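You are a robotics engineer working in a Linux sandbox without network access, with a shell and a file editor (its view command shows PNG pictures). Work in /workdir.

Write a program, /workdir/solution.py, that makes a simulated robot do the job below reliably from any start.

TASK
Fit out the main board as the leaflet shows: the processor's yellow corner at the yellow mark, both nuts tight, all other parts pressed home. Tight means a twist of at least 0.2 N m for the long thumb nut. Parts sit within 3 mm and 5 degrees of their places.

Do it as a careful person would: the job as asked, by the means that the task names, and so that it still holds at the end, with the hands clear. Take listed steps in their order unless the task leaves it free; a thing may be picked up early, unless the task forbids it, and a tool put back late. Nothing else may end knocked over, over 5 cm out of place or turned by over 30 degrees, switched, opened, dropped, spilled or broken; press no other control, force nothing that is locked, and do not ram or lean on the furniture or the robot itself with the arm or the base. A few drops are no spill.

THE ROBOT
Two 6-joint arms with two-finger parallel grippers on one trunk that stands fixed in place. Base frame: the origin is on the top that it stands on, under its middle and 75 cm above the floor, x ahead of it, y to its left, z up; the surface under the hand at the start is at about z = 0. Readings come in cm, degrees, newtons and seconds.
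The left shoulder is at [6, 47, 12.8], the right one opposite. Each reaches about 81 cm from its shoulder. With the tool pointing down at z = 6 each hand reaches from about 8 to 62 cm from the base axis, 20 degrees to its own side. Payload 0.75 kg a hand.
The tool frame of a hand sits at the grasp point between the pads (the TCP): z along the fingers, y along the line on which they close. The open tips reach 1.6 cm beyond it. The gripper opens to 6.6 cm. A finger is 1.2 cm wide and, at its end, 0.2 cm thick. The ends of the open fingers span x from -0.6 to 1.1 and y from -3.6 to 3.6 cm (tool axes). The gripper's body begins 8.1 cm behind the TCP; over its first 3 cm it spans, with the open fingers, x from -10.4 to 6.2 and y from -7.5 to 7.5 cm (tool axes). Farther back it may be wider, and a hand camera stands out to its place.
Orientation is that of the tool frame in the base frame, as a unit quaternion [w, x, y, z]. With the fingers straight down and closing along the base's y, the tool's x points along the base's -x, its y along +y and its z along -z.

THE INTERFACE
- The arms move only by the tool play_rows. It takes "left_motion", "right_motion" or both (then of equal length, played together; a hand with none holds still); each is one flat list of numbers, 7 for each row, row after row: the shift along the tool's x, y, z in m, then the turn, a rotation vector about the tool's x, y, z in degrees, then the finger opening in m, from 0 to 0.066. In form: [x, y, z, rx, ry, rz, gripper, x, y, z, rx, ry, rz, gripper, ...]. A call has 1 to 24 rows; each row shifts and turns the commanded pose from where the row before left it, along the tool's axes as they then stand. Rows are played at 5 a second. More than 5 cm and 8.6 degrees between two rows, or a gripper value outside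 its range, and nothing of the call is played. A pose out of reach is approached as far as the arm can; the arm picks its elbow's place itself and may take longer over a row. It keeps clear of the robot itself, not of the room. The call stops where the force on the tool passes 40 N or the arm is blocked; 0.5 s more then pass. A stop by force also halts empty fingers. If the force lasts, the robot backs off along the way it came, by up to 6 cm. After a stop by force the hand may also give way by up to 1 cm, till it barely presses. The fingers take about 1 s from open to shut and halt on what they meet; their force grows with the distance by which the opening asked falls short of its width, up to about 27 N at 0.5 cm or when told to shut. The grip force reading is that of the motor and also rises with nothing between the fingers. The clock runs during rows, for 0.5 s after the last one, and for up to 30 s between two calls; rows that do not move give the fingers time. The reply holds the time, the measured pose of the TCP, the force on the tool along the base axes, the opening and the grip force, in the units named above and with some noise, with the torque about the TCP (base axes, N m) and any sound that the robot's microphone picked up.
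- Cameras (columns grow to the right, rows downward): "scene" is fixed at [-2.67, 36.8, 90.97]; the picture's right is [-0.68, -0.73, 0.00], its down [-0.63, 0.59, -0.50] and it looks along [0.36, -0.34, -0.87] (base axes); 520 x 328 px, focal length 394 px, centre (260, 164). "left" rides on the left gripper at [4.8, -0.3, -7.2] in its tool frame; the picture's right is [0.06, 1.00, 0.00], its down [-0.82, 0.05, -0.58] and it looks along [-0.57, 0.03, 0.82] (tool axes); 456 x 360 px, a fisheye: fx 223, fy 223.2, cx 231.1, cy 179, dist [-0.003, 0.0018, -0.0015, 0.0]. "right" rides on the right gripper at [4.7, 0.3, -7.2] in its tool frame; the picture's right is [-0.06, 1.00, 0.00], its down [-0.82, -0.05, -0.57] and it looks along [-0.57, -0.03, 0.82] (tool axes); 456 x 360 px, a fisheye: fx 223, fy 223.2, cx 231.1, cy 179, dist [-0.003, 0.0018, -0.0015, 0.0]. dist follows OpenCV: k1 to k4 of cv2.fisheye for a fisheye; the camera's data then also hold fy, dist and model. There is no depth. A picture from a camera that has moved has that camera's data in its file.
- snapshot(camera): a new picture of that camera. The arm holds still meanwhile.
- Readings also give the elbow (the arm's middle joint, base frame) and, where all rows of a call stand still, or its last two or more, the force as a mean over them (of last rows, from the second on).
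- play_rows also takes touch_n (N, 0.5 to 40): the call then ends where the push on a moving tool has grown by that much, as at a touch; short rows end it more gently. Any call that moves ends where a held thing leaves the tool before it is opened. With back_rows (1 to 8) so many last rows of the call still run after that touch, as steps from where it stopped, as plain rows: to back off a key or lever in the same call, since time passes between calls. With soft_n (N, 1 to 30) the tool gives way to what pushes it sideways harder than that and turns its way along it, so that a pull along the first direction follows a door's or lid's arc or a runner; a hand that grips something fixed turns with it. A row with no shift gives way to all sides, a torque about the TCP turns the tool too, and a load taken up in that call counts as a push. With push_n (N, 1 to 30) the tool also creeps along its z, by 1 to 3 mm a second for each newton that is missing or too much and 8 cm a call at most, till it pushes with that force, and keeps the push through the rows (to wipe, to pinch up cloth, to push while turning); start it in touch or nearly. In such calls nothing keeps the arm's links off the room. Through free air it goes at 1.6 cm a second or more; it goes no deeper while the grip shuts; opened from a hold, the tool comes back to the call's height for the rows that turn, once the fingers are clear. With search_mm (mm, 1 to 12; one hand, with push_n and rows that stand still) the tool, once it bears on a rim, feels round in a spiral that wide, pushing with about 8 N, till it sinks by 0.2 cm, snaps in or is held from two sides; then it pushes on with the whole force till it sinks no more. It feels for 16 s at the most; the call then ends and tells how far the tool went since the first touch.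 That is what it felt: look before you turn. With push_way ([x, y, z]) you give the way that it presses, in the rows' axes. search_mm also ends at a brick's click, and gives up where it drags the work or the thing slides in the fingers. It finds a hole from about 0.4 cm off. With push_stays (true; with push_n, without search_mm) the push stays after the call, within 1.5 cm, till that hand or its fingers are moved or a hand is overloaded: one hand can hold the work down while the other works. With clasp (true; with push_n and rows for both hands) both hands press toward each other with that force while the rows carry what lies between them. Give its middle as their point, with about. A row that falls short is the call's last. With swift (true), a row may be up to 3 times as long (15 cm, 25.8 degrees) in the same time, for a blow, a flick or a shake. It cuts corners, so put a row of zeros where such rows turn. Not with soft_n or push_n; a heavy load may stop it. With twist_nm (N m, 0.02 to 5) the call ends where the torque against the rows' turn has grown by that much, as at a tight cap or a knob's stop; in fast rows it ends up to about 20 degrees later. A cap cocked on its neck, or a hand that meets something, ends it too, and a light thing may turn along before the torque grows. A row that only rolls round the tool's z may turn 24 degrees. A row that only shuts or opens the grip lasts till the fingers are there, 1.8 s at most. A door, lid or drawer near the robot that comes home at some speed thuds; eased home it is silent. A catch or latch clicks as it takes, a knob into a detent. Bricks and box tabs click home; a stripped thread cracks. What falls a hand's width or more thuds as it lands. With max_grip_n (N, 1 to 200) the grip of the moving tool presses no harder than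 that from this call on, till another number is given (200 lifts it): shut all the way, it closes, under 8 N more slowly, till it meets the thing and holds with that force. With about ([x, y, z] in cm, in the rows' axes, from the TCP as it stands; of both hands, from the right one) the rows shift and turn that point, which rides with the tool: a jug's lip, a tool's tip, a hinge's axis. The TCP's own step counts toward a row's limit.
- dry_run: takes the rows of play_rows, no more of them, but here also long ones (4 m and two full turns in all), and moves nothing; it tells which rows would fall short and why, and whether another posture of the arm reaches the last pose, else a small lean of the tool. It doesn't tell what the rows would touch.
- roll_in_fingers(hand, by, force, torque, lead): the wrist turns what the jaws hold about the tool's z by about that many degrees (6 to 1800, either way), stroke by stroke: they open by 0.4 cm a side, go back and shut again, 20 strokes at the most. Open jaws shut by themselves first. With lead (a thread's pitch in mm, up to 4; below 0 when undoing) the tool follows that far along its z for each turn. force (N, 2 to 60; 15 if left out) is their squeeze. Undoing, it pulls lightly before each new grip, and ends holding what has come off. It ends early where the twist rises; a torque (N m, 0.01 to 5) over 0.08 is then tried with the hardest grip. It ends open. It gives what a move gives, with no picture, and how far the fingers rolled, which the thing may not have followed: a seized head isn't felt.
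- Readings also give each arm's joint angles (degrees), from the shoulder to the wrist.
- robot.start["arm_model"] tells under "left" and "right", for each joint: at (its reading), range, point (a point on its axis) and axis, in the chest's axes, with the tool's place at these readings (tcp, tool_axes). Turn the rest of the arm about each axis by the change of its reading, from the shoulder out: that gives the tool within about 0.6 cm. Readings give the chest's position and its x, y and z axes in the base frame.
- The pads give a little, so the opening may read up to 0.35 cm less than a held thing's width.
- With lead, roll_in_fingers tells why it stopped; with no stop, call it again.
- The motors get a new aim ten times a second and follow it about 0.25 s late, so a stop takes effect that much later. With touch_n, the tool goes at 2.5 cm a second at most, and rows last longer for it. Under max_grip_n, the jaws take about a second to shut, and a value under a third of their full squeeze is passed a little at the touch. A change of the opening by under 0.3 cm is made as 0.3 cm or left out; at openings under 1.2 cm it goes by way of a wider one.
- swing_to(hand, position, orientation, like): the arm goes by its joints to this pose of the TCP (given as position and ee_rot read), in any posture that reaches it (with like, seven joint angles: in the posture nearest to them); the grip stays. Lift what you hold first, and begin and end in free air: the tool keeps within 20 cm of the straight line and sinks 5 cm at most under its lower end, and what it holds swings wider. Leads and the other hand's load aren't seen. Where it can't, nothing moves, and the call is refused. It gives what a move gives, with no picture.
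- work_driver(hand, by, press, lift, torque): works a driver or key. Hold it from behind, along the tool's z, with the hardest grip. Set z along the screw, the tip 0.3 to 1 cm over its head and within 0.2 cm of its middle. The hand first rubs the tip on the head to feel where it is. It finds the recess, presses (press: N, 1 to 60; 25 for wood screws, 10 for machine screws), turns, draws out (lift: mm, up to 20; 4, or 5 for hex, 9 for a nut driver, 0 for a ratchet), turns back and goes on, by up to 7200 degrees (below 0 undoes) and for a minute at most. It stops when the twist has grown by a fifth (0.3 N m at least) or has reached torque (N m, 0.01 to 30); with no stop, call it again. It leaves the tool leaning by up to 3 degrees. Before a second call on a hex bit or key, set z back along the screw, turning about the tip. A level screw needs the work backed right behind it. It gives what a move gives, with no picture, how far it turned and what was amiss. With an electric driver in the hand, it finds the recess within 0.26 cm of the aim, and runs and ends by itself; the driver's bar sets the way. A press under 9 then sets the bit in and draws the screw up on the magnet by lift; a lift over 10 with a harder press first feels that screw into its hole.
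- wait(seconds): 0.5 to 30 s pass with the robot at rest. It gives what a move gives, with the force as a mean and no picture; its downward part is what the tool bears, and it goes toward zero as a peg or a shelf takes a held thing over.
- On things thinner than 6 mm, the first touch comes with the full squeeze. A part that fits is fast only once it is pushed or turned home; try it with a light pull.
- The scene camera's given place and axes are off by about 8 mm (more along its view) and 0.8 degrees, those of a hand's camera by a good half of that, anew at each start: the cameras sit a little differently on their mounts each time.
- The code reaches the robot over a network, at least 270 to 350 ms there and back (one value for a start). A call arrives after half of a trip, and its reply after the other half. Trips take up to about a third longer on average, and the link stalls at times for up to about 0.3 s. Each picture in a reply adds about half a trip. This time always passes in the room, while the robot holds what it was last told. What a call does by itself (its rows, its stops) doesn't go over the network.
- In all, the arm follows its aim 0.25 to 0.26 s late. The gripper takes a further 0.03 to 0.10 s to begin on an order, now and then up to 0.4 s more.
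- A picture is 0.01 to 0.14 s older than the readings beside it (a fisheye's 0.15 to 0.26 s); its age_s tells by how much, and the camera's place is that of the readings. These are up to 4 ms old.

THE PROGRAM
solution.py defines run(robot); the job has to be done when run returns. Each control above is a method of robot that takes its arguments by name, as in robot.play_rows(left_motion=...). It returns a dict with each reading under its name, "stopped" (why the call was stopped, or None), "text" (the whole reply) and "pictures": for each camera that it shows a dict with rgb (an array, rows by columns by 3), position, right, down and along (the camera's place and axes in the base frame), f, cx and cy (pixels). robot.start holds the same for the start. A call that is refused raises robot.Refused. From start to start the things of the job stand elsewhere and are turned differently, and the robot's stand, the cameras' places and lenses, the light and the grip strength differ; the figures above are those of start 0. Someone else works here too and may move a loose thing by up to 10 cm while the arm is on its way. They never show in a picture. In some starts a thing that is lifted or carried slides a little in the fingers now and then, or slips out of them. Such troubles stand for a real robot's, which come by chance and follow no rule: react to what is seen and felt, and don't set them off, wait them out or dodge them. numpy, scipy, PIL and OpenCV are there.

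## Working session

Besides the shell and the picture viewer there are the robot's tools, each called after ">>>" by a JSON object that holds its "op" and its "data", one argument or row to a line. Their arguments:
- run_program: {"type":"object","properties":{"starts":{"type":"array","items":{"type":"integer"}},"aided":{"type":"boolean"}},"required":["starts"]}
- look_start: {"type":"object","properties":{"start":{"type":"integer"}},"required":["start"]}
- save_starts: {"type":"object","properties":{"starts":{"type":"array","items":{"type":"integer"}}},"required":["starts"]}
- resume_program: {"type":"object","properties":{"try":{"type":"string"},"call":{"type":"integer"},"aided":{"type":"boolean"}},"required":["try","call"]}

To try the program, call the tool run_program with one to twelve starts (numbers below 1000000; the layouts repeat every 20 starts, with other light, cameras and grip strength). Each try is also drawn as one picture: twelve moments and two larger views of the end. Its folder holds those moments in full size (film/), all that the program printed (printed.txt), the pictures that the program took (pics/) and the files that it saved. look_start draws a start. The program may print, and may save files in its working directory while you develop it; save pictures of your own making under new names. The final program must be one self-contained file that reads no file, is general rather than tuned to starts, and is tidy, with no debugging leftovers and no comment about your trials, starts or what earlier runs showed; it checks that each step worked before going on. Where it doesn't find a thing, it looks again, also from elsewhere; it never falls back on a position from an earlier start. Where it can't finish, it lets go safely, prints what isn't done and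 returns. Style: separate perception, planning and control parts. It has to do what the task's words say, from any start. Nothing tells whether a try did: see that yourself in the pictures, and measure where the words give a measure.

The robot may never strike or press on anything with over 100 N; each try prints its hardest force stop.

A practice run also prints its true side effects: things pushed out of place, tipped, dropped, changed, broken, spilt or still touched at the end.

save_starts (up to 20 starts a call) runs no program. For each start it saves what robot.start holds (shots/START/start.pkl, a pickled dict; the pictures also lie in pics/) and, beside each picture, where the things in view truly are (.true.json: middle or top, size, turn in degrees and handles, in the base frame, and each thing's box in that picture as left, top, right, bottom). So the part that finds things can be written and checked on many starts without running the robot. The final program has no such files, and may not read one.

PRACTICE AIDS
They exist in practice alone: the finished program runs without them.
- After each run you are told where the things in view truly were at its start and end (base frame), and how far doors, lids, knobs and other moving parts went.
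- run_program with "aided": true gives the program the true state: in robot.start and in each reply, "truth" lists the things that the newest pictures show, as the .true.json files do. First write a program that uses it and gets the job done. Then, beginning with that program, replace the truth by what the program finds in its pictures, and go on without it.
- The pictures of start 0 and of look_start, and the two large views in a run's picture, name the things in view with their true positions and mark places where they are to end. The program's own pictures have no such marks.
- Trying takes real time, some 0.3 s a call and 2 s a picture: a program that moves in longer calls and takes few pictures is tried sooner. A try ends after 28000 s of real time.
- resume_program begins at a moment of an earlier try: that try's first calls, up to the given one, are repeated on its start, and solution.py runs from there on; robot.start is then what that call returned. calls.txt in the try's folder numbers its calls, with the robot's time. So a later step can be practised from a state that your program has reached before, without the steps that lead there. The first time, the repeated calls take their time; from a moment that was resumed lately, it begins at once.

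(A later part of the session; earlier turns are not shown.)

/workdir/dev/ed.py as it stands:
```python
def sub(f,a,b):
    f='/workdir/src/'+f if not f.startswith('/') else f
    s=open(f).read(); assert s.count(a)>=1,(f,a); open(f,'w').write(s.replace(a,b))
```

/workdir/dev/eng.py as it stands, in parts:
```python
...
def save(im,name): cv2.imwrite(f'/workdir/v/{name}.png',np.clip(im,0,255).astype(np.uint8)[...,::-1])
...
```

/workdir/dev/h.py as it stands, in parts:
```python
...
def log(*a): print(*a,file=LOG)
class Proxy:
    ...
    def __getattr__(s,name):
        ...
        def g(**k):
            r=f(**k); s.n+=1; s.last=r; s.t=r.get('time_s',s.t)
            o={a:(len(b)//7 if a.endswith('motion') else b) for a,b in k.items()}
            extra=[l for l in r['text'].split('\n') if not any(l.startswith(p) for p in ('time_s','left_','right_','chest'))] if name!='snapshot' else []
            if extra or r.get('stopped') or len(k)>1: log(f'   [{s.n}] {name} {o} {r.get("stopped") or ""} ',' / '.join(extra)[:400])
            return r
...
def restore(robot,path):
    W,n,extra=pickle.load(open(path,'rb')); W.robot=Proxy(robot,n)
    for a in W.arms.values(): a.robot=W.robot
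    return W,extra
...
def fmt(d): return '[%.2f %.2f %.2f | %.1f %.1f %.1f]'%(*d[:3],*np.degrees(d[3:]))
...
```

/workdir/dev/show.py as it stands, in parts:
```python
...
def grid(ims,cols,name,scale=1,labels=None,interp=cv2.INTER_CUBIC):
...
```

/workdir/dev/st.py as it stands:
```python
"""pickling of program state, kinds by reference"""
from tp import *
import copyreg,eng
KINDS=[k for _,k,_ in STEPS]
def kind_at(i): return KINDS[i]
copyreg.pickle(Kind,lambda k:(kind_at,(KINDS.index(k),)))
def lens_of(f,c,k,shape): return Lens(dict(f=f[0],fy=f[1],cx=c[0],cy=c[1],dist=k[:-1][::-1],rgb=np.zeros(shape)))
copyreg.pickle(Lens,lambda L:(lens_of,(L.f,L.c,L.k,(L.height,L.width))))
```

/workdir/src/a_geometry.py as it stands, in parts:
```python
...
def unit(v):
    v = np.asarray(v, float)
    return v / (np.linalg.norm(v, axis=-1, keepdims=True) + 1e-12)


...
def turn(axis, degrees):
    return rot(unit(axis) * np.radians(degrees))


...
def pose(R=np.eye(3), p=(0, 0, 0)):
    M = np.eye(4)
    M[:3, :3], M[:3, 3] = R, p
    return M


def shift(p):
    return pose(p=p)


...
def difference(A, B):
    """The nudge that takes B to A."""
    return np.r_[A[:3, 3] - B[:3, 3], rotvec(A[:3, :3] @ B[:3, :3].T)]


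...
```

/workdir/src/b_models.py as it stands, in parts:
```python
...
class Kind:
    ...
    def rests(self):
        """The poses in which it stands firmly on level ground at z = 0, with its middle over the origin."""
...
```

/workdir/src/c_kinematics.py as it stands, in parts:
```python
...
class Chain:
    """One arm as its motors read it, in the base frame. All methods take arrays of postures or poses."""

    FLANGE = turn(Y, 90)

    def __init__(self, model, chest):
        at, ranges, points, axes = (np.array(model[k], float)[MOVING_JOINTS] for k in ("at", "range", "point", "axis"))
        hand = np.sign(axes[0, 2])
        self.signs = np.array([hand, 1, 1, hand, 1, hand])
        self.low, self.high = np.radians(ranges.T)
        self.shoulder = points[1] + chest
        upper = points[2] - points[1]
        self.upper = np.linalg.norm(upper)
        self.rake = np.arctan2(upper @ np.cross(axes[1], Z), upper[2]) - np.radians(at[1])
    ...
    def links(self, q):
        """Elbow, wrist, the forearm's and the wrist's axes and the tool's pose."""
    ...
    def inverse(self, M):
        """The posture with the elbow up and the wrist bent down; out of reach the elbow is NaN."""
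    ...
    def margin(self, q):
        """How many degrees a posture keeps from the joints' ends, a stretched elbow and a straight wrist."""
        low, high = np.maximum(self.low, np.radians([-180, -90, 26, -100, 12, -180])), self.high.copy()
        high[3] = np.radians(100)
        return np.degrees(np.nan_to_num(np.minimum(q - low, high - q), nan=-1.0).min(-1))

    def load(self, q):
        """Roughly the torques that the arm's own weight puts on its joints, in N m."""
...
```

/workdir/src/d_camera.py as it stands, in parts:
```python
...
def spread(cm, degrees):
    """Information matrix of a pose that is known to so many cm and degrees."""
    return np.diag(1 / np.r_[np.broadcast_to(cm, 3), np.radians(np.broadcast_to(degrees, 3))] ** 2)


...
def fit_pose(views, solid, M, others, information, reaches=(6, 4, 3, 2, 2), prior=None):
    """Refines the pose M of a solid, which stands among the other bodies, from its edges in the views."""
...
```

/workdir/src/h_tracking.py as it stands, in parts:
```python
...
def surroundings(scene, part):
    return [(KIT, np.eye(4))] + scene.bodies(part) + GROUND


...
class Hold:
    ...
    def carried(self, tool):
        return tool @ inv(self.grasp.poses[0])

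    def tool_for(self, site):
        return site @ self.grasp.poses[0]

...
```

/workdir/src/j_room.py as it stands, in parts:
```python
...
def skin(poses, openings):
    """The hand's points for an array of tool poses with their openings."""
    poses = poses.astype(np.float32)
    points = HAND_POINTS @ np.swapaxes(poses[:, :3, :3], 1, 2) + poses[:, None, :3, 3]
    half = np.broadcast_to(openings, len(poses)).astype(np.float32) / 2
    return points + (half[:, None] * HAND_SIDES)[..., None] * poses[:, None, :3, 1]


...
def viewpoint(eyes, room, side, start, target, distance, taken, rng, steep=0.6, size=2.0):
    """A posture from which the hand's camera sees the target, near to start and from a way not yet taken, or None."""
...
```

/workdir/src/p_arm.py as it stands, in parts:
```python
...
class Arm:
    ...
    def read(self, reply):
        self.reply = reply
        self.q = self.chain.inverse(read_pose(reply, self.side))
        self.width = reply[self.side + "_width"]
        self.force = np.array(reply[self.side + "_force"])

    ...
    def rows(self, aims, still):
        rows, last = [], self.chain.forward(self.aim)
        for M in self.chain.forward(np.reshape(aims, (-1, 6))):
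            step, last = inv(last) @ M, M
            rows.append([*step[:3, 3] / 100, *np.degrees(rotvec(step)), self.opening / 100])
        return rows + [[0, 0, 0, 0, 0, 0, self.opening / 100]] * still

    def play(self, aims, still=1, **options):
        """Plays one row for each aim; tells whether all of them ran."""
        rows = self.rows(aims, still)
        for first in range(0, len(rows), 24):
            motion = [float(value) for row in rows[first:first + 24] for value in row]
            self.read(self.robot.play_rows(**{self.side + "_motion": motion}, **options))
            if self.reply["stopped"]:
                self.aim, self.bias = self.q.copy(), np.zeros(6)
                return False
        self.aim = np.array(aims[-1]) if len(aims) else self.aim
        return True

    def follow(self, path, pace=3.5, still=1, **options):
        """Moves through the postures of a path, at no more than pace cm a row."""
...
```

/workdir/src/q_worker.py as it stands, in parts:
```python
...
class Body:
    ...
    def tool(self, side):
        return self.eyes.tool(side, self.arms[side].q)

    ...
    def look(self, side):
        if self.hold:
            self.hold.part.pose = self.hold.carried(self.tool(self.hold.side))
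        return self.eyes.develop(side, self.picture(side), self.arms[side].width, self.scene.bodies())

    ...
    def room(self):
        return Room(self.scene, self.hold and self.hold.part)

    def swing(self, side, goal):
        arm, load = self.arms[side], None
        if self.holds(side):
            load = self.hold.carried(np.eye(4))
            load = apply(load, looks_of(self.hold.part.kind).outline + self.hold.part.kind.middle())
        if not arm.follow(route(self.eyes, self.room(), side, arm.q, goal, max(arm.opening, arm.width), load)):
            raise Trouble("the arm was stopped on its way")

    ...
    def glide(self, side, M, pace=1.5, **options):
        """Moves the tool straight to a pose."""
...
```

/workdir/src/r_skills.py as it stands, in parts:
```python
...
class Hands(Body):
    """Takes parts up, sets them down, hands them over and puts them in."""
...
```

View /workdir/v/a.png

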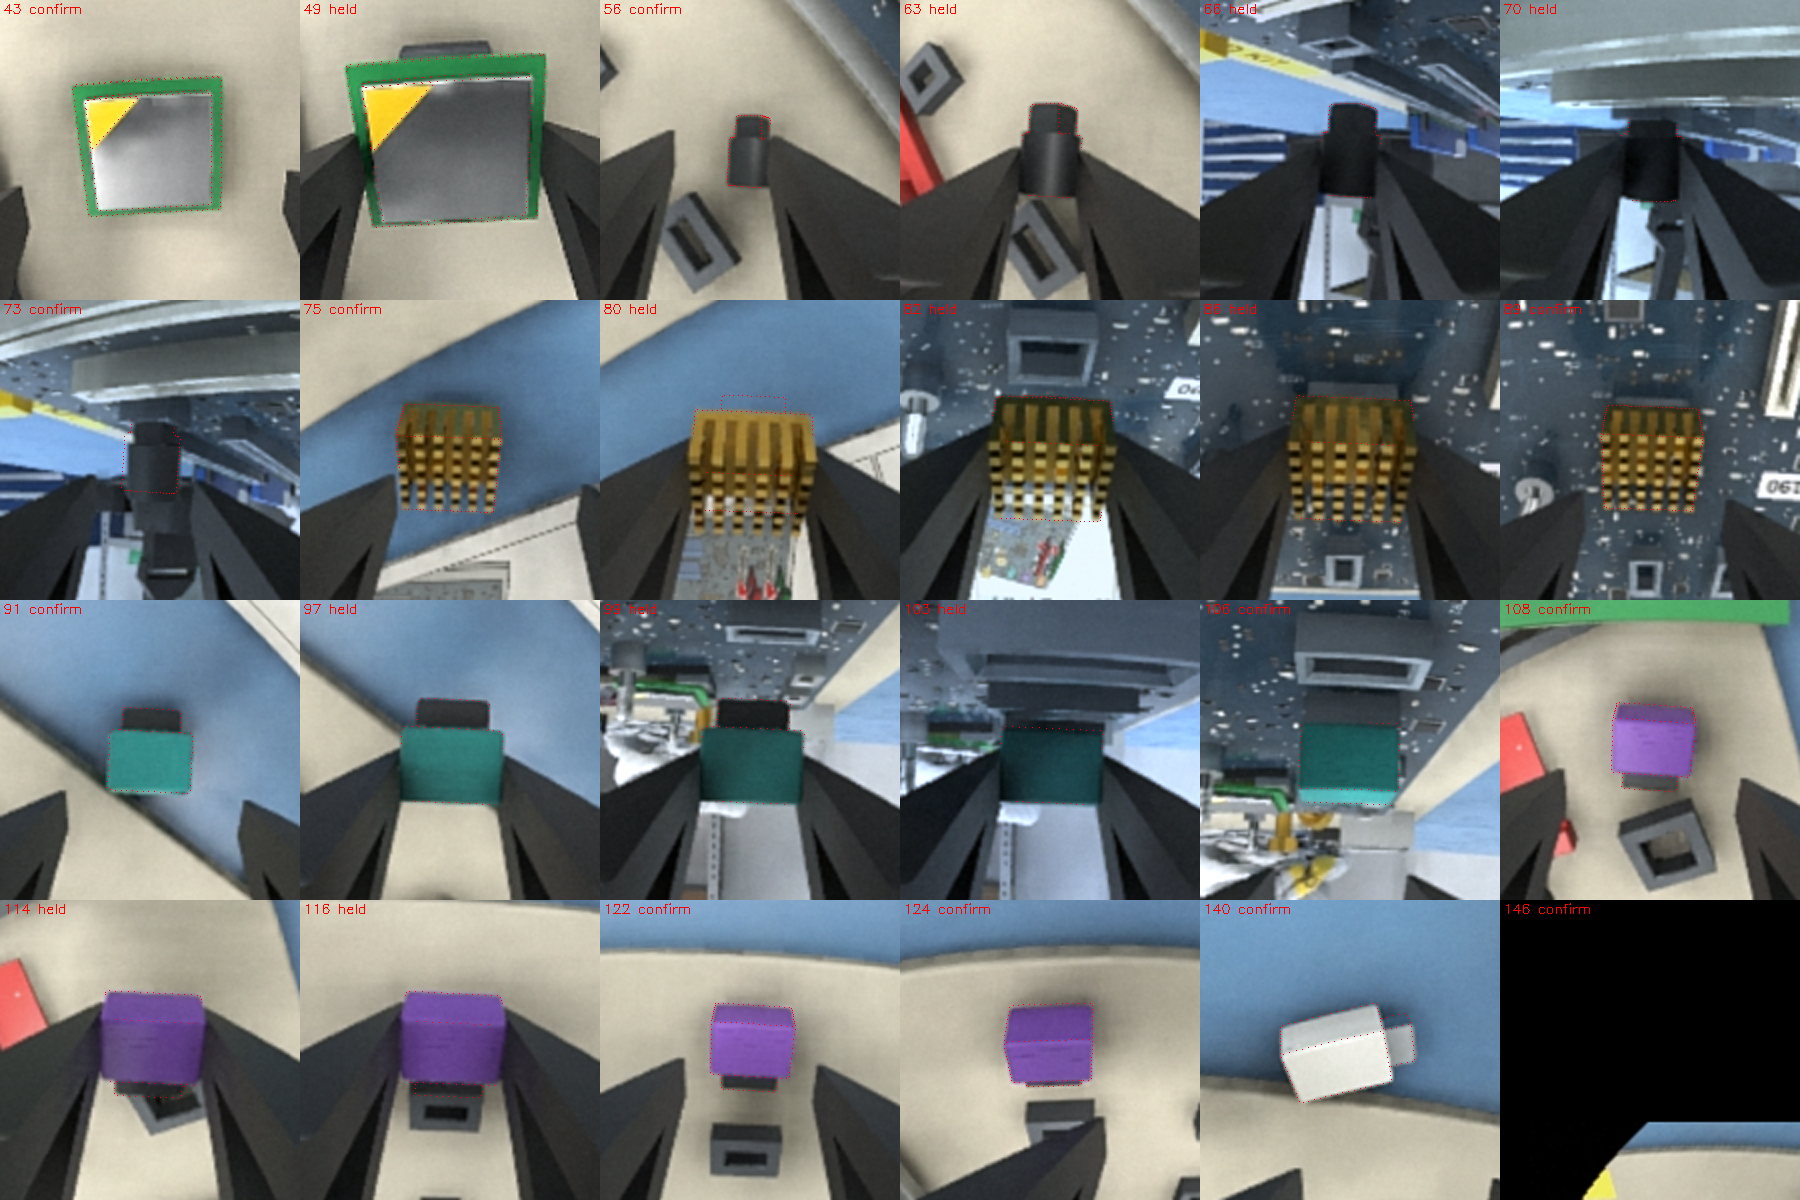

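```bash
cd /workdir/dev; python3 - <<'EOF'
from ed import sub
sub('/workdir/dev/h.py',"if not any(l.startswith(p) for p in ('time_s','left_','right_','chest'))]","if l.strip() and 'joints allow' not in l and not any(l.startswith(p) for p in ('time_s','left_','right_','chest','stops so far','stopped in'))]")
sub('/workdir/dev/h.py',"o={a:(len(b)//7 if a.endswith('motion') else b) for a,b in k.items()}","o={a:(len(b)//7 if a.endswith('motion') else b) for a,b in k.items() if a!='push_way'}")
sub('/workdir/dev/h.py','''{r.get("stopped") or ""} ''','''{(r.get("stopped") or "").replace("the commanded pose is now the measured one","SYNC")} ''')
EOF
cp /workdir/solution.py exp1.py
cat > /workdir/solution.py <<'EOF'
import sys; sys.path.insert(0,'/workdir/dev')
from h import *
def run(robot):
    W=Hands(robot); rng=np.random.default_rng(int(os.getcwd()[-1])); arm=W.arms['left']; c=arm.chain
    W.arms['right'].follow([W.rests['right']]); arm.follow([W.rests['left']]); out=[]; t0=time.time()
    while len(out)<700 and time.time()-t0<240:
        tilt=rng.uniform(0,68); R=turn([*rng.normal(size=2),0],tilt)@turn(Z,rng.uniform(0,360))@DOWN
        M=pose(R,(rng.uniform(8,40),rng.uniform(-5,42),rng.uniform(2,14))); q=c.inverse(M)
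        if c.margin(q)<1 or abs(R[2,1])>0.4: continue
        e,w=c.links(q)[:2]
        if min(np.linalg.norm((w-c.shoulder)[:2])-24,np.linalg.norm((w-[3,0,0])[:2])-20,np.linalg.norm((M[:3,3]-[3,0,0])[:2])-16)>0 and rng.random()>0.03: continue
        aims=np.linspace(arm.aim,q,7)[1:]; rows=arm.rows(aims,0)
        try: r=robot.dry_run(left_motion=[float(v) for row in rows for v in row])
        except robot.Refused as e: log('refused',e); continue
        out.append((aims,r['text']))
    pickle.dump(out,open('dry.pkl','wb'))
EOF
```

```text
(no output)
```

>>> {"op": "run_program", "data": {
  "starts": [0,1]
}}

```text
start 0: the program ran to its end; ended at 178 s after 489 calls; force stops 0; side effects: none; picture: runs/011_start0/film.png
truly, at the start (base frame, cm): processor middle [33.6, -16.5, 1.9], turned -90.0 degrees; heat sink middle [47.8, -22.0, 2.3], turned -90.0 degrees; processor fan middle [44.4, -33.2, 1.6], turned 83.0 degrees; long thumb nut middle [42.2, -12.9, 1.8], turned 117.0 degrees; blue memory module middle [28.0, -22.0, 2.6], turned -90.0 degrees; long thumb nut middle [40.0, -19.7, 2.7], turned -90.0 degrees; blue memory module middle [23.4, -22.0, 2.6], turned -90.0 degrees; green network card middle [49.5, 32.8, 2.4], turned -168.0 degrees; red sound card middle [40.7, 27.3, 1.5], turned 84.0 degrees; chipset cooler middle [54.4, 10.9, 1.1], turned 148.0 degrees; black beeper middle [34.7, 19.7, 1.5], turned 50.0 degrees; orange firmware module middle [34.6, 32.6, 1.5], turned -106.0 degrees; purple security module middle [47.8, 26.5, 1.5], turned -114.0 degrees; teal flash module middle [53.7, 20.1, 0.8], turned 39.0 degrees; yellow loopback plug middle [15.2, 14.1, 0.6], turned -133.0 degrees; yellow loopback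 plug middle [22.1, 5.0, 1.4], turned 77.0 degrees
truly, at the end (base frame, cm): processor middle [33.6, -16.5, 1.9], turned -90.0 degrees; heat sink middle [47.8, -22.0, 2.3], turned -90.0 degrees; processor fan middle [44.4, -33.2, 1.6], turned 83.0 degrees; long thumb nut middle [42.2, -12.9, 1.8], turned 117.0 degrees; blue memory module middle [28.0, -22.0, 2.6], turned -90.0 degrees; long thumb nut middle [40.0, -19.7, 2.7], turned -90.0 degrees; blue memory module middle [23.4, -22.0, 2.6], turned -90.0 degrees; green network card middle [49.5, 32.8, 2.4], turned -168.0 degrees; red sound card middle [40.7, 27.3, 1.5], turned 84.0 degrees; chipset cooler middle [54.4, 10.9, 1.1], turned 148.0 degrees; black beeper middle [34.7, 19.7, 1.5], turned 50.0 degrees; orange firmware module middle [34.6, 32.6, 1.5], turned -106.0 degrees; purple security module middle [47.8, 26.5, 1.5], turned -114.0 degrees; teal flash module middle [53.7, 20.1, 0.8], turned 39.0 degrees; yellow loopback plug middle [15.2, 14.1, 0.6], turned -133.0 degrees; yellow loopback plug middle [22.1, 5.0, 1.4], turned 77.0 degrees

start 1: the program ran to its end; ended at 196 s after 487 calls; force stops 0; side effects: none; picture: runs/011_start1/film.png
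truly, at the start (base frame, cm): processor middle [33.6, -16.5, 1.9], turned -90.0 degrees; heat sink middle [49.2, -29.5, 2.3], turned 105.0 degrees; processor fan middle [37.5, -28.5, 1.6], turned -90.0 degrees; long thumb nut middle [41.1, -12.3, 1.8], turned 82.0 degrees; blue memory module middle [28.0, -22.0, 2.6], turned -90.0 degrees; long thumb nut middle [38.0, -17.3, 1.8], turned -148.0 degrees; blue memory module middle [23.4, -22.0, 2.6], turned -90.0 degrees; green network card middle [37.5, 34.5, 1.6], turned -168.0 degrees; red sound card middle [37.7, 24.8, 2.0], turned 88.0 degrees; chipset cooler middle [49.9, 25.9, 1.9], turned -124.0 degrees; black beeper middle [41.3, 18.5, 1.5], turned -23.0 degrees; orange firmware module middle [31.0, 30.4, 1.5], turned 153.0 degrees; purple security module middle [50.8, 31.8, 1.5], turned -177.0 degrees; teal flash module middle [55.0, 22.2, 0.7], turned 94.0 degrees; yellow loopback plug middle [21.2, 32.0, 1.4], turned 0.0 degrees; yellow loopback plug middle [21.5, 24.8, 1.4], turned -117.0 degrees
truly, at the end (base frame, cm): processor middle [33.6, -16.5, 1.9], turned -90.0 degrees; heat sink middle [49.2, -29.5, 2.3], turned 105.0 degrees; processor fan middle [37.5, -28.5, 1.6], turned -90.0 degrees; long thumb nut middle [41.1, -12.3, 1.8], turned 82.0 degrees; blue memory module middle [28.0, -22.0, 2.6], turned -90.0 degrees; long thumb nut middle [38.0, -17.3, 1.8], turned -148.0 degrees; blue memory module middle [23.4, -22.0, 2.6], turned -90.0 degrees; green network card middle [37.5, 34.5, 1.6], turned -168.0 degrees; red sound card middle [37.7, 24.8, 2.0], turned 88.0 degrees; chipset cooler middle [49.9, 25.9, 1.9], turned -124.0 degrees; black beeper middle [41.3, 18.5, 1.5], turned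 -23.0 degrees; orange firmware module middle [31.0, 30.4, 1.5], turned 153.0 degrees; purple security module middle [50.8, 31.8, 1.5], turned -177.0 degrees; teal flash module middle [55.0, 22.2, 0.7], turned 94.0 degrees; yellow loopback plug middle [21.2, 32.0, 1.4], turned 0.0 degrees; yellow loopback plug middle [21.5, 24.8, 1.4], turned -117.0 degrees
```

```bash
cd /workdir/dev; cat > t11.py <<'EOF'
from st import *
import re,collections
D=sum([pickle.load(open(f,'rb')) for f in glob.glob('/workdir/runs/011*/dry.pkl')],[])
C=collections.Counter(re.sub(r'[-\d.]+','#',t)[:260] for a,t in D)
for t,n in C.most_common(10): print(n,t)
print([t for a,t in D if 'body' in t][:2])
EOF
python3 t11.py
```

```text
536 every row is in reach
233 left hand would fall short: row # (row #: the arm would meet the robot's body; short by # cm and # degrees; no clear posture reaches the last pose from here; it does with the tool turned by [#, #, #] degrees about the base axes)
74 left hand would fall short: row #, # (row #: the arm would meet the robot's body; short by # cm and # degrees; no clear posture reaches the last pose from here)
69 left hand would fall short: row #, # (row #: the arm would meet the robot's body; short by # cm and # degrees; no clear posture reaches the last pose from here; it does with the tool turned by [#, #, #] degrees about the base axes)
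24 left hand would fall short: row #, #, # (row #: the arm would meet the robot's body; short by # cm and # degrees; no clear posture reaches the last pose from here)
22 left hand would fall short: row # (row #: the arm would meet the robot's body; short by # cm and # degrees; no clear posture reaches the last pose from here)
8 left hand would fall short: row #, #, # (row #: the arm would meet the robot's body; short by # cm and # degrees; no clear posture reaches the last pose from here; it does with the tool turned by [#, #, #] degrees about the base axes)
5 left hand would fall short: row #, #, #, # (row #: the arm would meet the robot's body; short by # cm and # degrees; no clear posture reaches the last pose from here)
1 left hand would fall short: row #, #, #, # (row #: the arm would meet the robot's body; short by # cm and # degrees; no clear posture reaches the last pose from here; it does with the tool turned by [#, #, #] degrees about the base axes)
["left hand would fall short: row 5, 6 (row 5: the arm would meet the robot's body; short by 3.6 cm and 6.0 degrees; no clear posture reaches the last pose from here; it does with the tool turned by [8.0, 29.0, 3.0] degrees about the base axes)", "left hand would fall short: row 6 (row 6: the arm would meet the robot's body; short by 3.0 cm and 19.0 degrees; no clear posture reaches the last pose from here; it does with the tool turned by [-11.0, 7.0, -7.0] degrees about the base axes)"]
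```

```bash
cd /workdir/dev; cat > t11.py <<'EOF'
from st import *
import re
from scipy.optimize import minimize
D=sum([pickle.load(open(f,'rb')) for f in glob.glob('/workdir/runs/011*/dry.pkl')],[])
st=pickle.load(open('/workdir/shots/0/start.pkl','rb')); c=Chain(st['arm_model']['left'],np.array(st['chest position']))
Q=[];L=[]
for a,t in D:
    m=re.search(r'short: row (\d)',t); k=int(m.group(1))-1 if m else 6
    for i in range(max(0,min(k,5)-1),min(k+1,6)): Q.append(a[i]); L.append(i==k)
Q=np.array(Q); L=np.array(L); e,w,_,_,M=c.links(Q)
im=np.full((500,1500,3),255,np.uint8)
pts=skin(M,6.6); rs=np.linalg.norm(w[:,:2]-c.shoulder[:2],axis=1); rt=np.linalg.norm(pts[...,:2]-[3,0],axis=-1).min(1)
for i in range(len(L)):
    col=(255,0,0) if L[i] else (0,160,0)
    if rt[i]>14: cv2.circle(im,(int(rs[i]*12),int(500-w[i,2]*12)),2,col,-1); cv2.circle(im,(1000+int(rs[i]*12),int(500-np.degrees(Q[i,2])*5+450)),2,col,-1)
    if rs[i]>28: k=np.linalg.norm(pts[i,:,:2]-[3,0],axis=-1).argmin(); cv2.circle(im,(500+int(rt[i]*24),int(500-pts[i,k,2]*12)),2,col,-1)
save(im,'a'); pickle.dump((Q,L),open('self.pkl','wb'))
EOF
python3 t11.py
```

```text
(no output)
```

View /workdir/v/a.png

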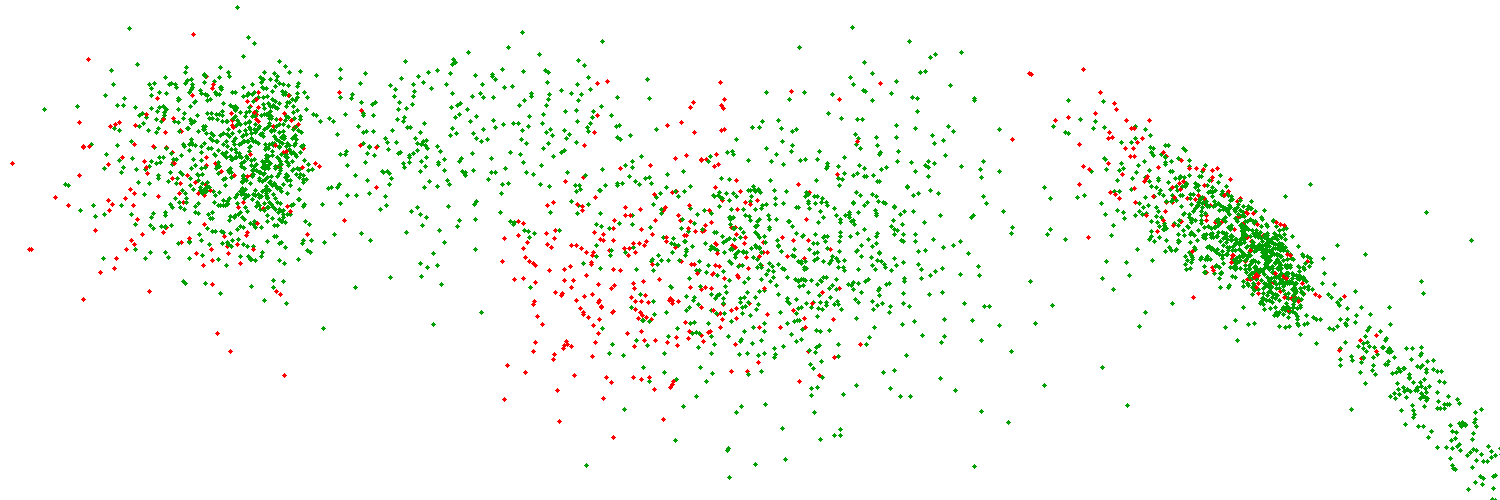

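```bash
cd /workdir/dev; cat > t12.py <<'EOF'
from st import *
from scipy.optimize import minimize
Q,L=pickle.load(open('self.pkl','rb'))
st=pickle.load(open('/workdir/shots/0/start.pkl','rb')); c=Chain(st['arm_model']['left'],np.array(st['chest position']))
e,w,_,_,M=c.links(Q); pts=skin(M,6.6)[:,::3]
def seg(P,a,b):
    a=np.broadcast_to(a,(len(P),3))[:,None]; b=np.broadcast_to(b,(len(P),3))[:,None]; d=b-a
    t=np.clip(((P-a)*d).sum(-1)/(d*d).sum(-1),0,1); return np.linalg.norm(P-a-t[...,None]*d,axis=-1)
fore=np.stack([e+(w-e)*s for s in np.linspace(0,1,8)],1)
def feats(x):
    return np.c_[seg(pts,[6,47,0],[6,47,x[0]]).min(1),seg(pts,c.shoulder,e).min(1),seg(pts,[x[1],x[2],0],[x[1],x[2],90]).min(1),seg(fore,[x[1],x[2],0],[x[1],x[2],90]).min(1),seg(pts,[x[1],x[2],0],[x[1],x[2],x[3]]).min(1),seg(pts,e,e+0.6*(w-e)).min(1)]
def loss(x):
    g=(feats(x)-x[4:]).min(1); return np.log1p(np.exp(np.where(L,g,-g)*1.5)).mean()
x=np.array([12,3,0,5, 10,8,7,10,10,5.]); r=minimize(loss,x,method='Powell',options=dict(maxfev=700)); x=r.x; print(x,r.fun)
F=feats(x)-x[4:]; g=F.min(1); k=F.argmin(1)
for j in range(6): print(j,'bad',np.percentile(g[L&(k==j)],[10,50,90,100]) if (L&(k==j)).any() else '',(L&(k==j)).sum(),'good',np.percentile(g[~L&(k==j)],[0,2,10]) if (~L&(k==j)).any() else '')
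b=L&(g>1.5); print(b.sum()); print(np.c_[np.degrees(Q[b]),M[b,:3,3],w[b]][:25].round())
EOF
python3 t12.py
```

```text
[  2.871   2.187  23.031 -29.593  11.437  -7.094 -11.126   9.05   -6.602   3.285] 0.13255110136077916
0 bad [-3.349 -1.136  0.747  4.155] 78 good [-1.624 -0.45   0.723]
1 bad  0 good 
2 bad  0 good 
3 bad [-3.211 -1.415 -0.108  2.356] 356 good [-0.067  0.212  0.604]
4 bad  0 good 
5 bad [4.765 4.84  4.914 4.933] 2 good [-0.903  3.94   4.649]
12
[[ -83.  -60.  166.   38.   22.  -36.   13.   26.   14.    7.   41.   25.]
 [ -84.  -39.  149.   38.   83.   39.   19.   38.   14.    7.   33.   29.]
 [ -77.  -44.  144.    1.   81. -166.    9.   34.   13.    9.   34.   33.]
 [ -81.  -47.  149.    5.   64. -152.   10.   31.   12.    8.   36.   31.]
 [ -76.  -37.  140.   10.   92.  -18.   12.   37.   15.   10.   31.   34.]
 [ -81.  -32.  169.   97.   29. -106.   19.   27.    7.    7.   38.   19.]
 [ -84.  -58.  142.    8.   92.   41.   10.   38.   17.    7.   40.   37.]
 [ -83.  -52.  151.   28.   65.  -39.   16.   33.   14.    7.   37.   31.]
 [ -83.  -37.  146.   24.   70.   49.   16.   32.   12.    8.   32.   31.]
 [ -87.  -53.  152.   29.   67.  -31.   16.   33.   14.    7.   38.   31.]
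 [   8.  -46.  162.  -51.   87.  129.   13.   32.   13.   15.   48.   25.]
 [ -87.  -41.  146.   40.   85.  -79.   19.   36.   16.    7.   33.   32.]]
```

```bash
cd /workdir/dev; python3 - <<'EOF'
from ed import sub
f='/workdir/dev/t12.py'
s=open(f).read(); a=s.index('def feats'); b=s.index('def loss')
s=s[:a]+'''upper=np.stack([e+(c.shoulder-e)*s for s in np.linspace(0,1,8)],1)
def feats(x):
    A,B=[x[1],x[2],0],[x[3],x[4],90]
    return np.c_[seg(pts,[6,47,0],[6,47,x[0]]).min(1),seg(pts,c.shoulder,e).min(1),seg(pts,A,B).min(1),seg(fore,A,B).min(1),seg(upper,A,B).min(1),seg(fore,[6,47,0],[6,47,13]).min(1)]
'''+s[b:]
s=s.replace('x[4:]','x[5:]').replace("x=np.array([12,3,0,5, 10,8,7,10,10,5.]); r=minimize(loss,x,method='Powell',options=dict(maxfev=700))","x=np.array([5,3,0,-2.7,37, 11,4,4,7,7,8.]); r=minimize(loss,x,method='BFGS',options=dict(maxiter=40,eps=0.02))")
open(f,'w').write(s)
EOF
python3 t12.py; python3 - <<'EOF'
import pickle
for s in range(20):
    st=pickle.load(open(f'/workdir/shots/{s}/start.pkl','rb')); print(s,st['pictures']['scene']['position'],st['chest position'],st['arm_model']['left']['point'][1],end=' | ')
EOF
```

```text
[  0.413  -0.346  12.833 -11.454  40.292  12.578   4.537  -9.087  15.513   7.      8.156] 0.1194545526501458
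0 bad [-3.094 -1.185  0.303  2.46 ] 65 good [-2.319  0.089  1.218]
1 bad [-2.771 -0.781  2.093  4.291] 10 good [0.109 0.138 0.579]
2 bad  0 good 
3 bad [-3.302 -1.508 -0.041  3.138] 361 good [-0.373  0.311  0.875]
4 bad  0 good 
5 bad  0 good 
7
[[ -83.  -60.  166.   38.   22.  -36.   13.   26.   14.    7.   41.   25.]
 [ -77.  -44.  144.    1.   81. -166.    9.   34.   13.    9.   34.   33.]
 [ -81.  -47.  149.    5.   64. -152.   10.   31.   12.    8.   36.   31.]
 [ -81.  -32.  169.   97.   29. -106.   19.   27.    7.    7.   38.   19.]
 [ -84.  -58.  142.    8.   92.   41.   10.   38.   17.    7.   40.   37.]
 [ -83.  -52.  151.   28.   65.  -39.   16.   33.   14.    7.   37.   31.]
 [ -87.  -53.  152.   29.   67.  -31.   16.   33.   14.    7.   38.   31.]]
0 [-2.67 36.8  90.97] [0.0, 0.0, 12.79] [6.0, 47.0, 0.0] | 1 [-24.37  66.28 103.32] [-0.02, -0.01, 12.8] [6.0, 47.0, 0.0] | 2 [-3.08 65.47 69.  ] [-0.0, 0.02, 12.8] [6.0, 47.0, 0.0] | 3 [  2.57  18.17 102.78] [-0.0, -0.02, 12.8] [6.0, 47.0, 0.0] | 4 [15.83 78.   47.88] [0.0, 0.01, 12.81] [6.0, 47.0, 0.0] | 5 [-11.29  81.42  93.6 ] [-0.02, 0.0, 12.8] [6.0, 47.0, 0.0] | 6 [-59.87  94.   117.59] [0.02, 0.0, 12.79] [6.0, 47.0, 0.0] | 7 [14.73 74.6  60.75] [-0.0, -0.0, 12.8] [6.0, 47.0, 0.0] | 8 [ -3.54  68.21 119.42] [0.0, -0.01, 12.79] [6.0, 47.0, 0.0] | 9 [ -7.74  88.99 101.23] [0.0, 0.01, 12.81] [6.0, 47.0, 0.0] | 10 [ -1.9   36.31 133.64] [0.0, 0.01, 12.8] [6.0, 47.0, 0.0] | 11 [16.81 53.8  87.92] [0.02, -0.01, 12.79] [6.0, 47.0, 0.0] | 12 [-15.81  85.63  84.49] [-0.01, -0.01, 12.8] [6.0, 47.0, 0.0] | 13 [ -11.92 -100.42  133.61] [0.01, -0.01, 12.82] [6.0, 47.0, 0.0] | 14 [15.08 12.87 98.59] [0.0, -0.01, 12.82] [6.0, 47.0, 0.0] | 15 [12.89 57.23 87.24] [0.01, 0.0, 12.79] [6.0, 47.0, 0.0] | 16 [ 11.02  25.16 101.05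] [0.0, 0.01, 12.79] [6.0, 47.0, 0.0] | 17 [-32.35  81.09  81.49] [-0.0, -0.0, 12.79] [6.0, 47.0, 0.0] | 18 [10.8  87.33 65.3 ] [0.02, -0.02, 12.8] [6.0, 47.0, 0.0] | 19 [  9.7   18.76 102.31] [-0.01, 0.01, 12.8] [6.0, 47.0, 0.0] | 
```

```bash
cd /workdir/dev; python3 - <<'EOF'
from show import *
ims=[cv2.imread(f'/workdir/shots/{s}/pics/000_scene.png')[...,::-1] for s in (0,1,2,3,4,6,13,14,18)]
grid(ims,3,'a',labels=[0,1,2,3,4,6,13,14,18])
EOF
```

```text
(no output)
```

View /workdir/v/a.png

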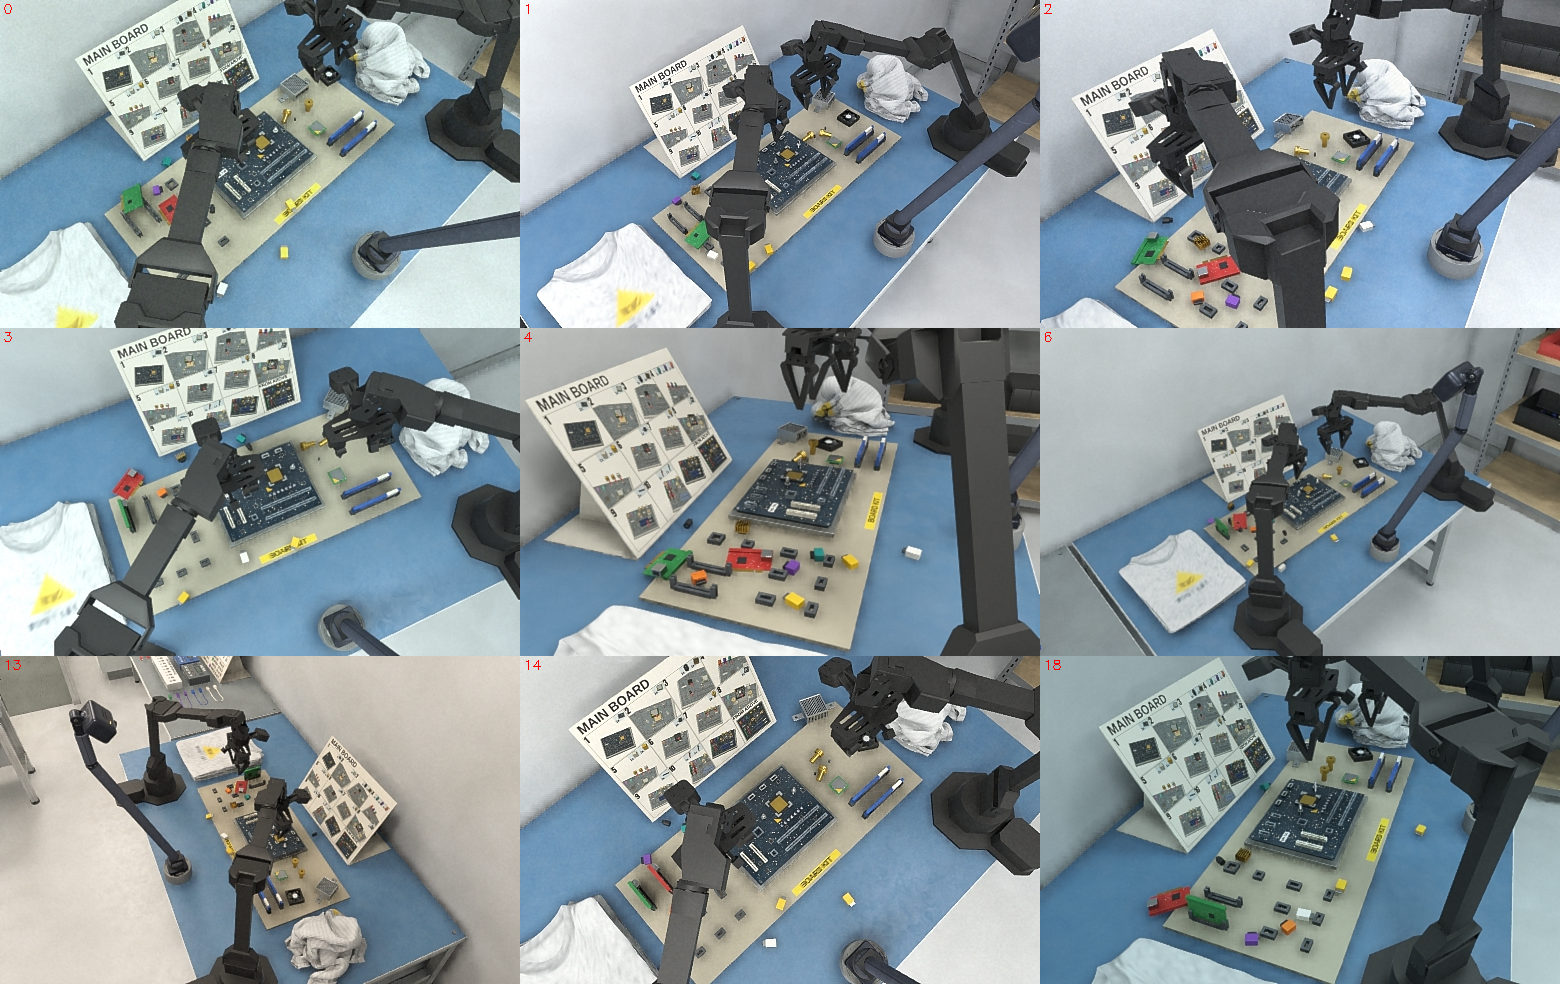

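```bash
cd /workdir/dev; cat > t12.py <<'EOF'
from st import *
Q,L=pickle.load(open('self.pkl','rb'))
st=pickle.load(open('/workdir/shots/0/start.pkl','rb')); c=Chain(st['arm_model']['left'],np.array(st['chest position']))
e,w,_,_,M=c.links(Q); pts=skin(M,6.6)[:,::3]; rb=np.linalg.norm(pts-[6,47,0],axis=-1).min(1)
im=np.full((640,1500,3),255,np.uint8)
for i in range(len(L)):
    if rb[i]<16: continue
    col=(255,0,0) if L[i] else (0,160,0)
    cv2.circle(im,(int(600-w[i,1]*10),int(450-w[i,0]*14)),2,col,-1)
    if w[i,0]<12: cv2.circle(im,(int(1250-w[i,1]*10),int(500-w[i,2]*12)),2,col,-1)
for x in range(-10,31,5): cv2.putText(im,str(x),(0,450-x*14),0,0.4,(0,0,0),1)
for y in range(-10,56,5): cv2.putText(im,str(y),(600-y*10,630),0,0.4,(0,0,0),1); cv2.putText(im,str(y),(1250-y*10,630),0,0.4,(0,0,0),1)
for z in range(0,41,5): cv2.putText(im,str(z),(1450,500-z*12),0,0.4,(0,0,0),1)
save(im,'a')
EOF
python3 t12.py
```

```text
(no output)
```

View /workdir/v/a.png

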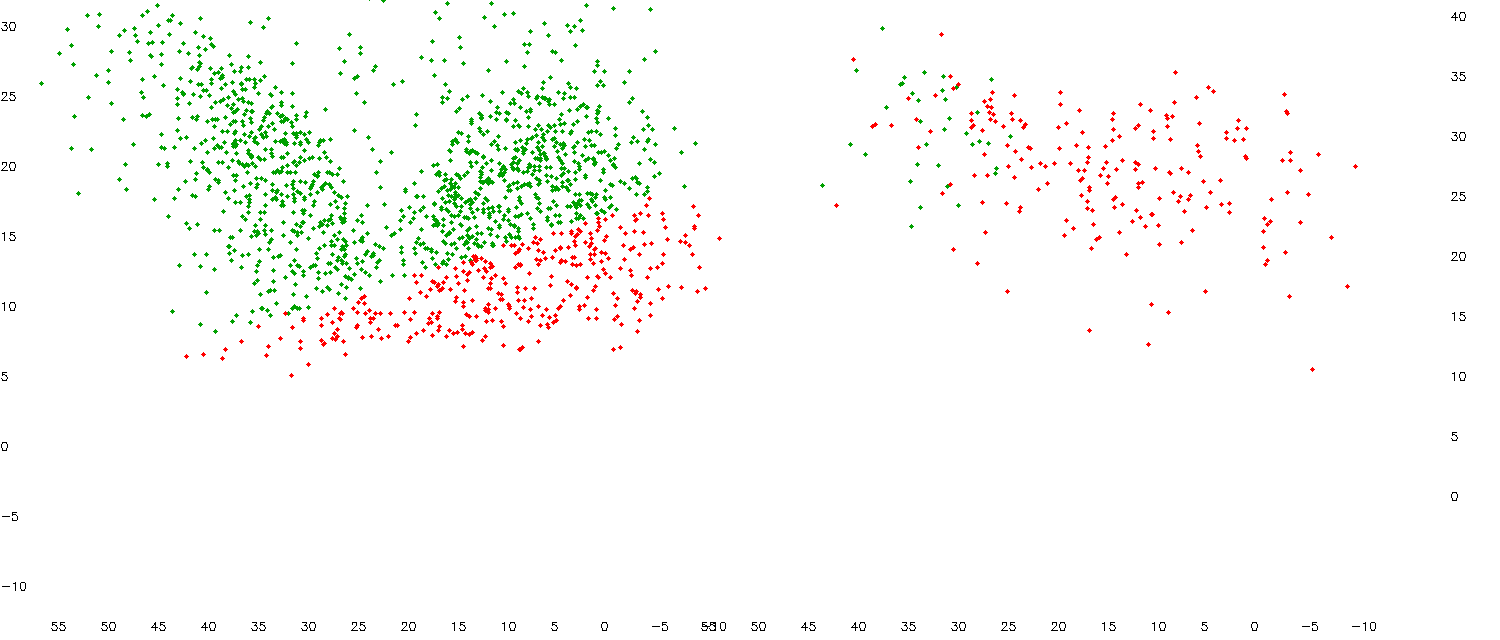

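```bash
cd /workdir/dev; cat > t12.py <<'EOF'
from st import *
Q,L=pickle.load(open('self.pkl','rb'))
st=pickle.load(open('/workdir/shots/0/start.pkl','rb')); c=Chain(st['arm_model']['left'],np.array(st['chest position']))
e,w,_,_,M=c.links(Q); q0=np.degrees(Q[:,0]); print('good min q0',np.sort(q0[~L])[:5])
m=q0>-76.5; Q,L,M,e,w=Q[m],L[m],M[m],e[m],w[m]; print(L.sum())
P=np.array([(0,0,1.5),(0,-4,-2),(0,4,-2),(0,-7,-9),(0,7,-9),(6,0,-8.5),(-11,0,-11),(0,0,-14),(0,0,-20)])
pts=P@np.swapaxes(M[:,:3,:3],1,2)+M[:,None,:3,3]
def seg(P,a,b):
    a=np.broadcast_to(a,(len(P),3))[:,None]; b=np.broadcast_to(b,(len(P),3))[:,None]; d=b-a
    t=np.clip(((P-a)*d).sum(-1)/(d*d).sum(-1),0,1); return np.linalg.norm(P-a-t[...,None]*d,axis=-1)
a=seg(pts,[6,47,0],[6,47,3]); b=seg(pts,c.shoulder,e); f=seg(pts[:,:7],w,e); p=seg(pts,[3,0,0],[2,0,8])
T=np.c_[a.min(1),a.argmin(1),b.min(1),b.argmin(1),f.min(1),p.min(1),np.degrees(Q[:,[0,2,4]])]
print(T[L][np.argsort(T[L][:,0])][-28:].round(1))
for ra,rb in ((13,7),(14,8),(15,9),(16,10)): ok=(T[:,0]>ra)&(T[:,2]>rb); print(ra,rb,'missed',(ok&L).sum(),'lost',(~ok&~L).sum(),'of',(~L).sum())
print(np.sort(T[~L,5])[:5])
EOF
python3 t12.py
```

```text
good min q0 [-77.53  -77.35  -77.182 -77.134 -77.078]
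64
[[ 11.9   3.    7.7   3.   13.   42.3  14.5 159.4  56.8]
 [ 12.    1.   10.9   3.   12.7  34.7 -20.1 145.   79.1]
 [ 12.1   5.    7.8   8.   13.   32.4  -8.2 176.1  50.4]
 [ 12.1   1.    8.9   3.   12.8  30.3 -68.9 150.4  68.5]
 [ 12.2   0.    8.6   5.   12.9  29.6 -58.4 153.6  70.1]
 [ 12.3   2.   10.    4.   13.   35.3 -48.2 150.4  68.1]
 [ 12.3   0.   10.3   5.   12.7  30.8 -47.  147.5  73.4]
 [ 12.3   1.    8.8   5.   13.   38.1 -29.7 154.2  67.6]
 [ 12.4   2.   12.4   4.   12.9  29.8 -52.7 145.1  70.1]
 [ 12.4   0.    5.3   6.   12.2  33.9 -71.8 155.1  70.6]
 [ 12.5   2.    8.    4.   13.   28.5 -64.9 156.4  53.6]
 [ 12.5   1.    9.7   3.   12.9  32.6 -54.1 150.5  68.7]
 [ 12.6   1.    8.8   3.   13.   32.  -48.1 153.4  56.1]
 [ 12.6   6.   11.8   6.   13.   29.6 -42.1 154.4  54.8]
 [ 12.7   1.    5.    1.   11.   42.6  31.9 153.1  98.7]
 [ 12.8   2.    8.4   4.   12.9  34.2 -40.8 156.2  68.4]
 [ 12.9   2.   11.8   6.   13.   41.3 -18.8 149.   68.8]
 [ 13.1   6.   10.    4.   13.   31.2 -33.  155.8  62.3]
 [ 13.2   2.   10.5   5.   12.7  34.  -40.  149.5  75.5]
 [ 13.2   1.    9.9   3.   13.   29.5 -47.4 152.6  59.2]
 [ 13.3   1.   11.9   3.   13.   24.4 -68.7 151.2  55.4]
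 [ 13.3   0.   10.5   1.   12.2  26.8 -72.6 142.4  79.4]
 [ 13.6   2.   10.3   4.   12.6  37.7 -26.8 145.5  73.7]
 [ 13.9   2.   10.8   4.   12.7  37.4 -32.6 145.9  71.3]
 [ 14.2   1.   12.2   1.   11.9  35.7 -25.1 137.8  87.2]
 [ 14.3   1.   11.8   6.   13.   34.5 -42.4 153.7  51.9]
 [ 14.3   5.    6.6   3.   12.1  33.1   7.8 162.4  87.4]
 [ 15.4   0.   11.4   0.   11.5  32.5 -76.5 139.6  91.6]]
13 7 missed 10 lost 23 of 1467
14 8 missed 3 lost 57 of 1467
15 9 missed 1 lost 95 of 1467
16 10 missed 0 lost 156 of 1467
[6.073 6.643 7.594 7.911 8.69 ]
```

```bash
cd /workdir/dev; python3 - <<'EOF'
from ed import sub
sub('c_kinematics.py','''        """How many degrees a posture keeps from the joints' ends, a stretched elbow and a straight wrist."""
        low, high = np.maximum(self.low, np.radians([-180, -90, 26, -100, 12, -180])), self.high.copy()
        high[3] = np.radians(100)
        return np.degrees(np.nan_to_num(np.minimum(q - low, high - q), nan=-1.0).min(-1))
''','''        """About how many degrees a posture keeps from the joints' ends, a stretched elbow, a straight wrist and the arm itself."""
        low = np.maximum(self.low, np.radians([-77, -90, 26, -100, 12, -180]))
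        high = np.minimum(self.high, np.radians([77, 90, 170, 100, 180, 180]))
        margin = np.array(np.degrees(np.nan_to_num(np.minimum(q - low, high - q), nan=-1.0).min(-1)))
        folded = (margin > 0) & (q[..., 2] > np.radians(125))
        elbow, _, _, _, M = self.links(q[folded])
        points = self.OUTPOSTS @ np.swapaxes(M[:, :3, :3], 1, 2) + M[:, None, :3, 3] - self.shoulder
        upper = (elbow - self.shoulder)[:, None] / self.upper
        along = (points * upper).sum(-1, keepdims=True).clip(0, self.upper)
        gaps = np.minimum(np.linalg.norm(points - along * upper, axis=-1) - 7.5, np.linalg.norm(points + 11 * Z, axis=-1) - 14.5)
        margin[folded] = np.minimum(margin[folded], 3 * gaps.min(1, initial=99))
        return margin
''')
sub('c_kinematics.py','''    FLANGE = turn(Y, 90)
''','''    FLANGE = turn(Y, 90)
    OUTPOSTS = np.array([(0, 0, 1.5), (0, -4, -2), (0, 4, -2), (0, -7, -9), (0, 7, -9), (6, 0, -8.5), (-11, 0, -11), (0, 0, -14), (0, 0, -20)])
''')
sub('p_arm.py','''            if self.reply["stopped"]:
''','''            if self.reply["stopped"] or "out of reach" in self.reply["text"]:
''')
s=open('h.py').read()
s+='''
def observe(W,side,target,label,n=1,dist=13,half=2.5,taken=None):
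    taken=[] if taken is None else taken; ims=[]
    for i in range(n):
        g=viewpoint(W.eyes,W.room(),side,W.arms[side].q,np.array(target,float),dist,taken,W.rng,-0.5,2.0)
        W.swing(side,g); v=W.look(side); taken.append(unit(v.pose[:3,3]-target)); snap(W,v,target,label,half)
def snap(W,v,target,label,half=2.5):
    im=np.clip(look(v,target,half,300),0,255).astype(np.uint8); cv2.putText(im,f'{W.robot.n} {label}',(3,13),0,0.45,(255,0,0),1)
    os.makedirs('shots',exist_ok=True); cv2.imwrite(f'shots/{W.robot.n:04d}.png',im[...,::-1])
'''
open('h.py','w').write(s)
EOF
cat > /workdir/solution.py <<'EOF'
import sys; sys.path.insert(0,'/workdir/dev')
from h import *
def run(robot):
    W,x=restore(robot,'/workdir/runs/010_start0/cp_beeper.pkl'); m=x['move']; hold=W.hold; side='left'; arm=W.arms[side]; c=m.site[:3,3]+[0,0,1.2]
    def see(label):
        v=W.look('right'); snap(W,v,c,label); p=hold.part; p.pose=hold.carried(W.tool(side))
        f=fit_pose([v],p.kind.solid,p.pose,surroundings(W.scene,p),spread(0.2,15)); log(label,v.located,fmt(difference(p.pose,m.site)),fmt(difference(f.pose,m.site)),f.support)
    observe(W,'right',c,'hover',1,14); see('hover')
    W.glide(side,shift(0.55*Z)@hold.tool_for(m.site),0.4); see('down')
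    way=(W.tool(side)[:3,:3].T@-Z).tolist()
    arm.play([],3,push_n=4,push_way=way); see('push4'); log(arm.force)
    arm.play([],3,push_n=10,push_way=way,search_mm=3); see('search'); log(arm.force)
EOF
```

```text
(no output)
```

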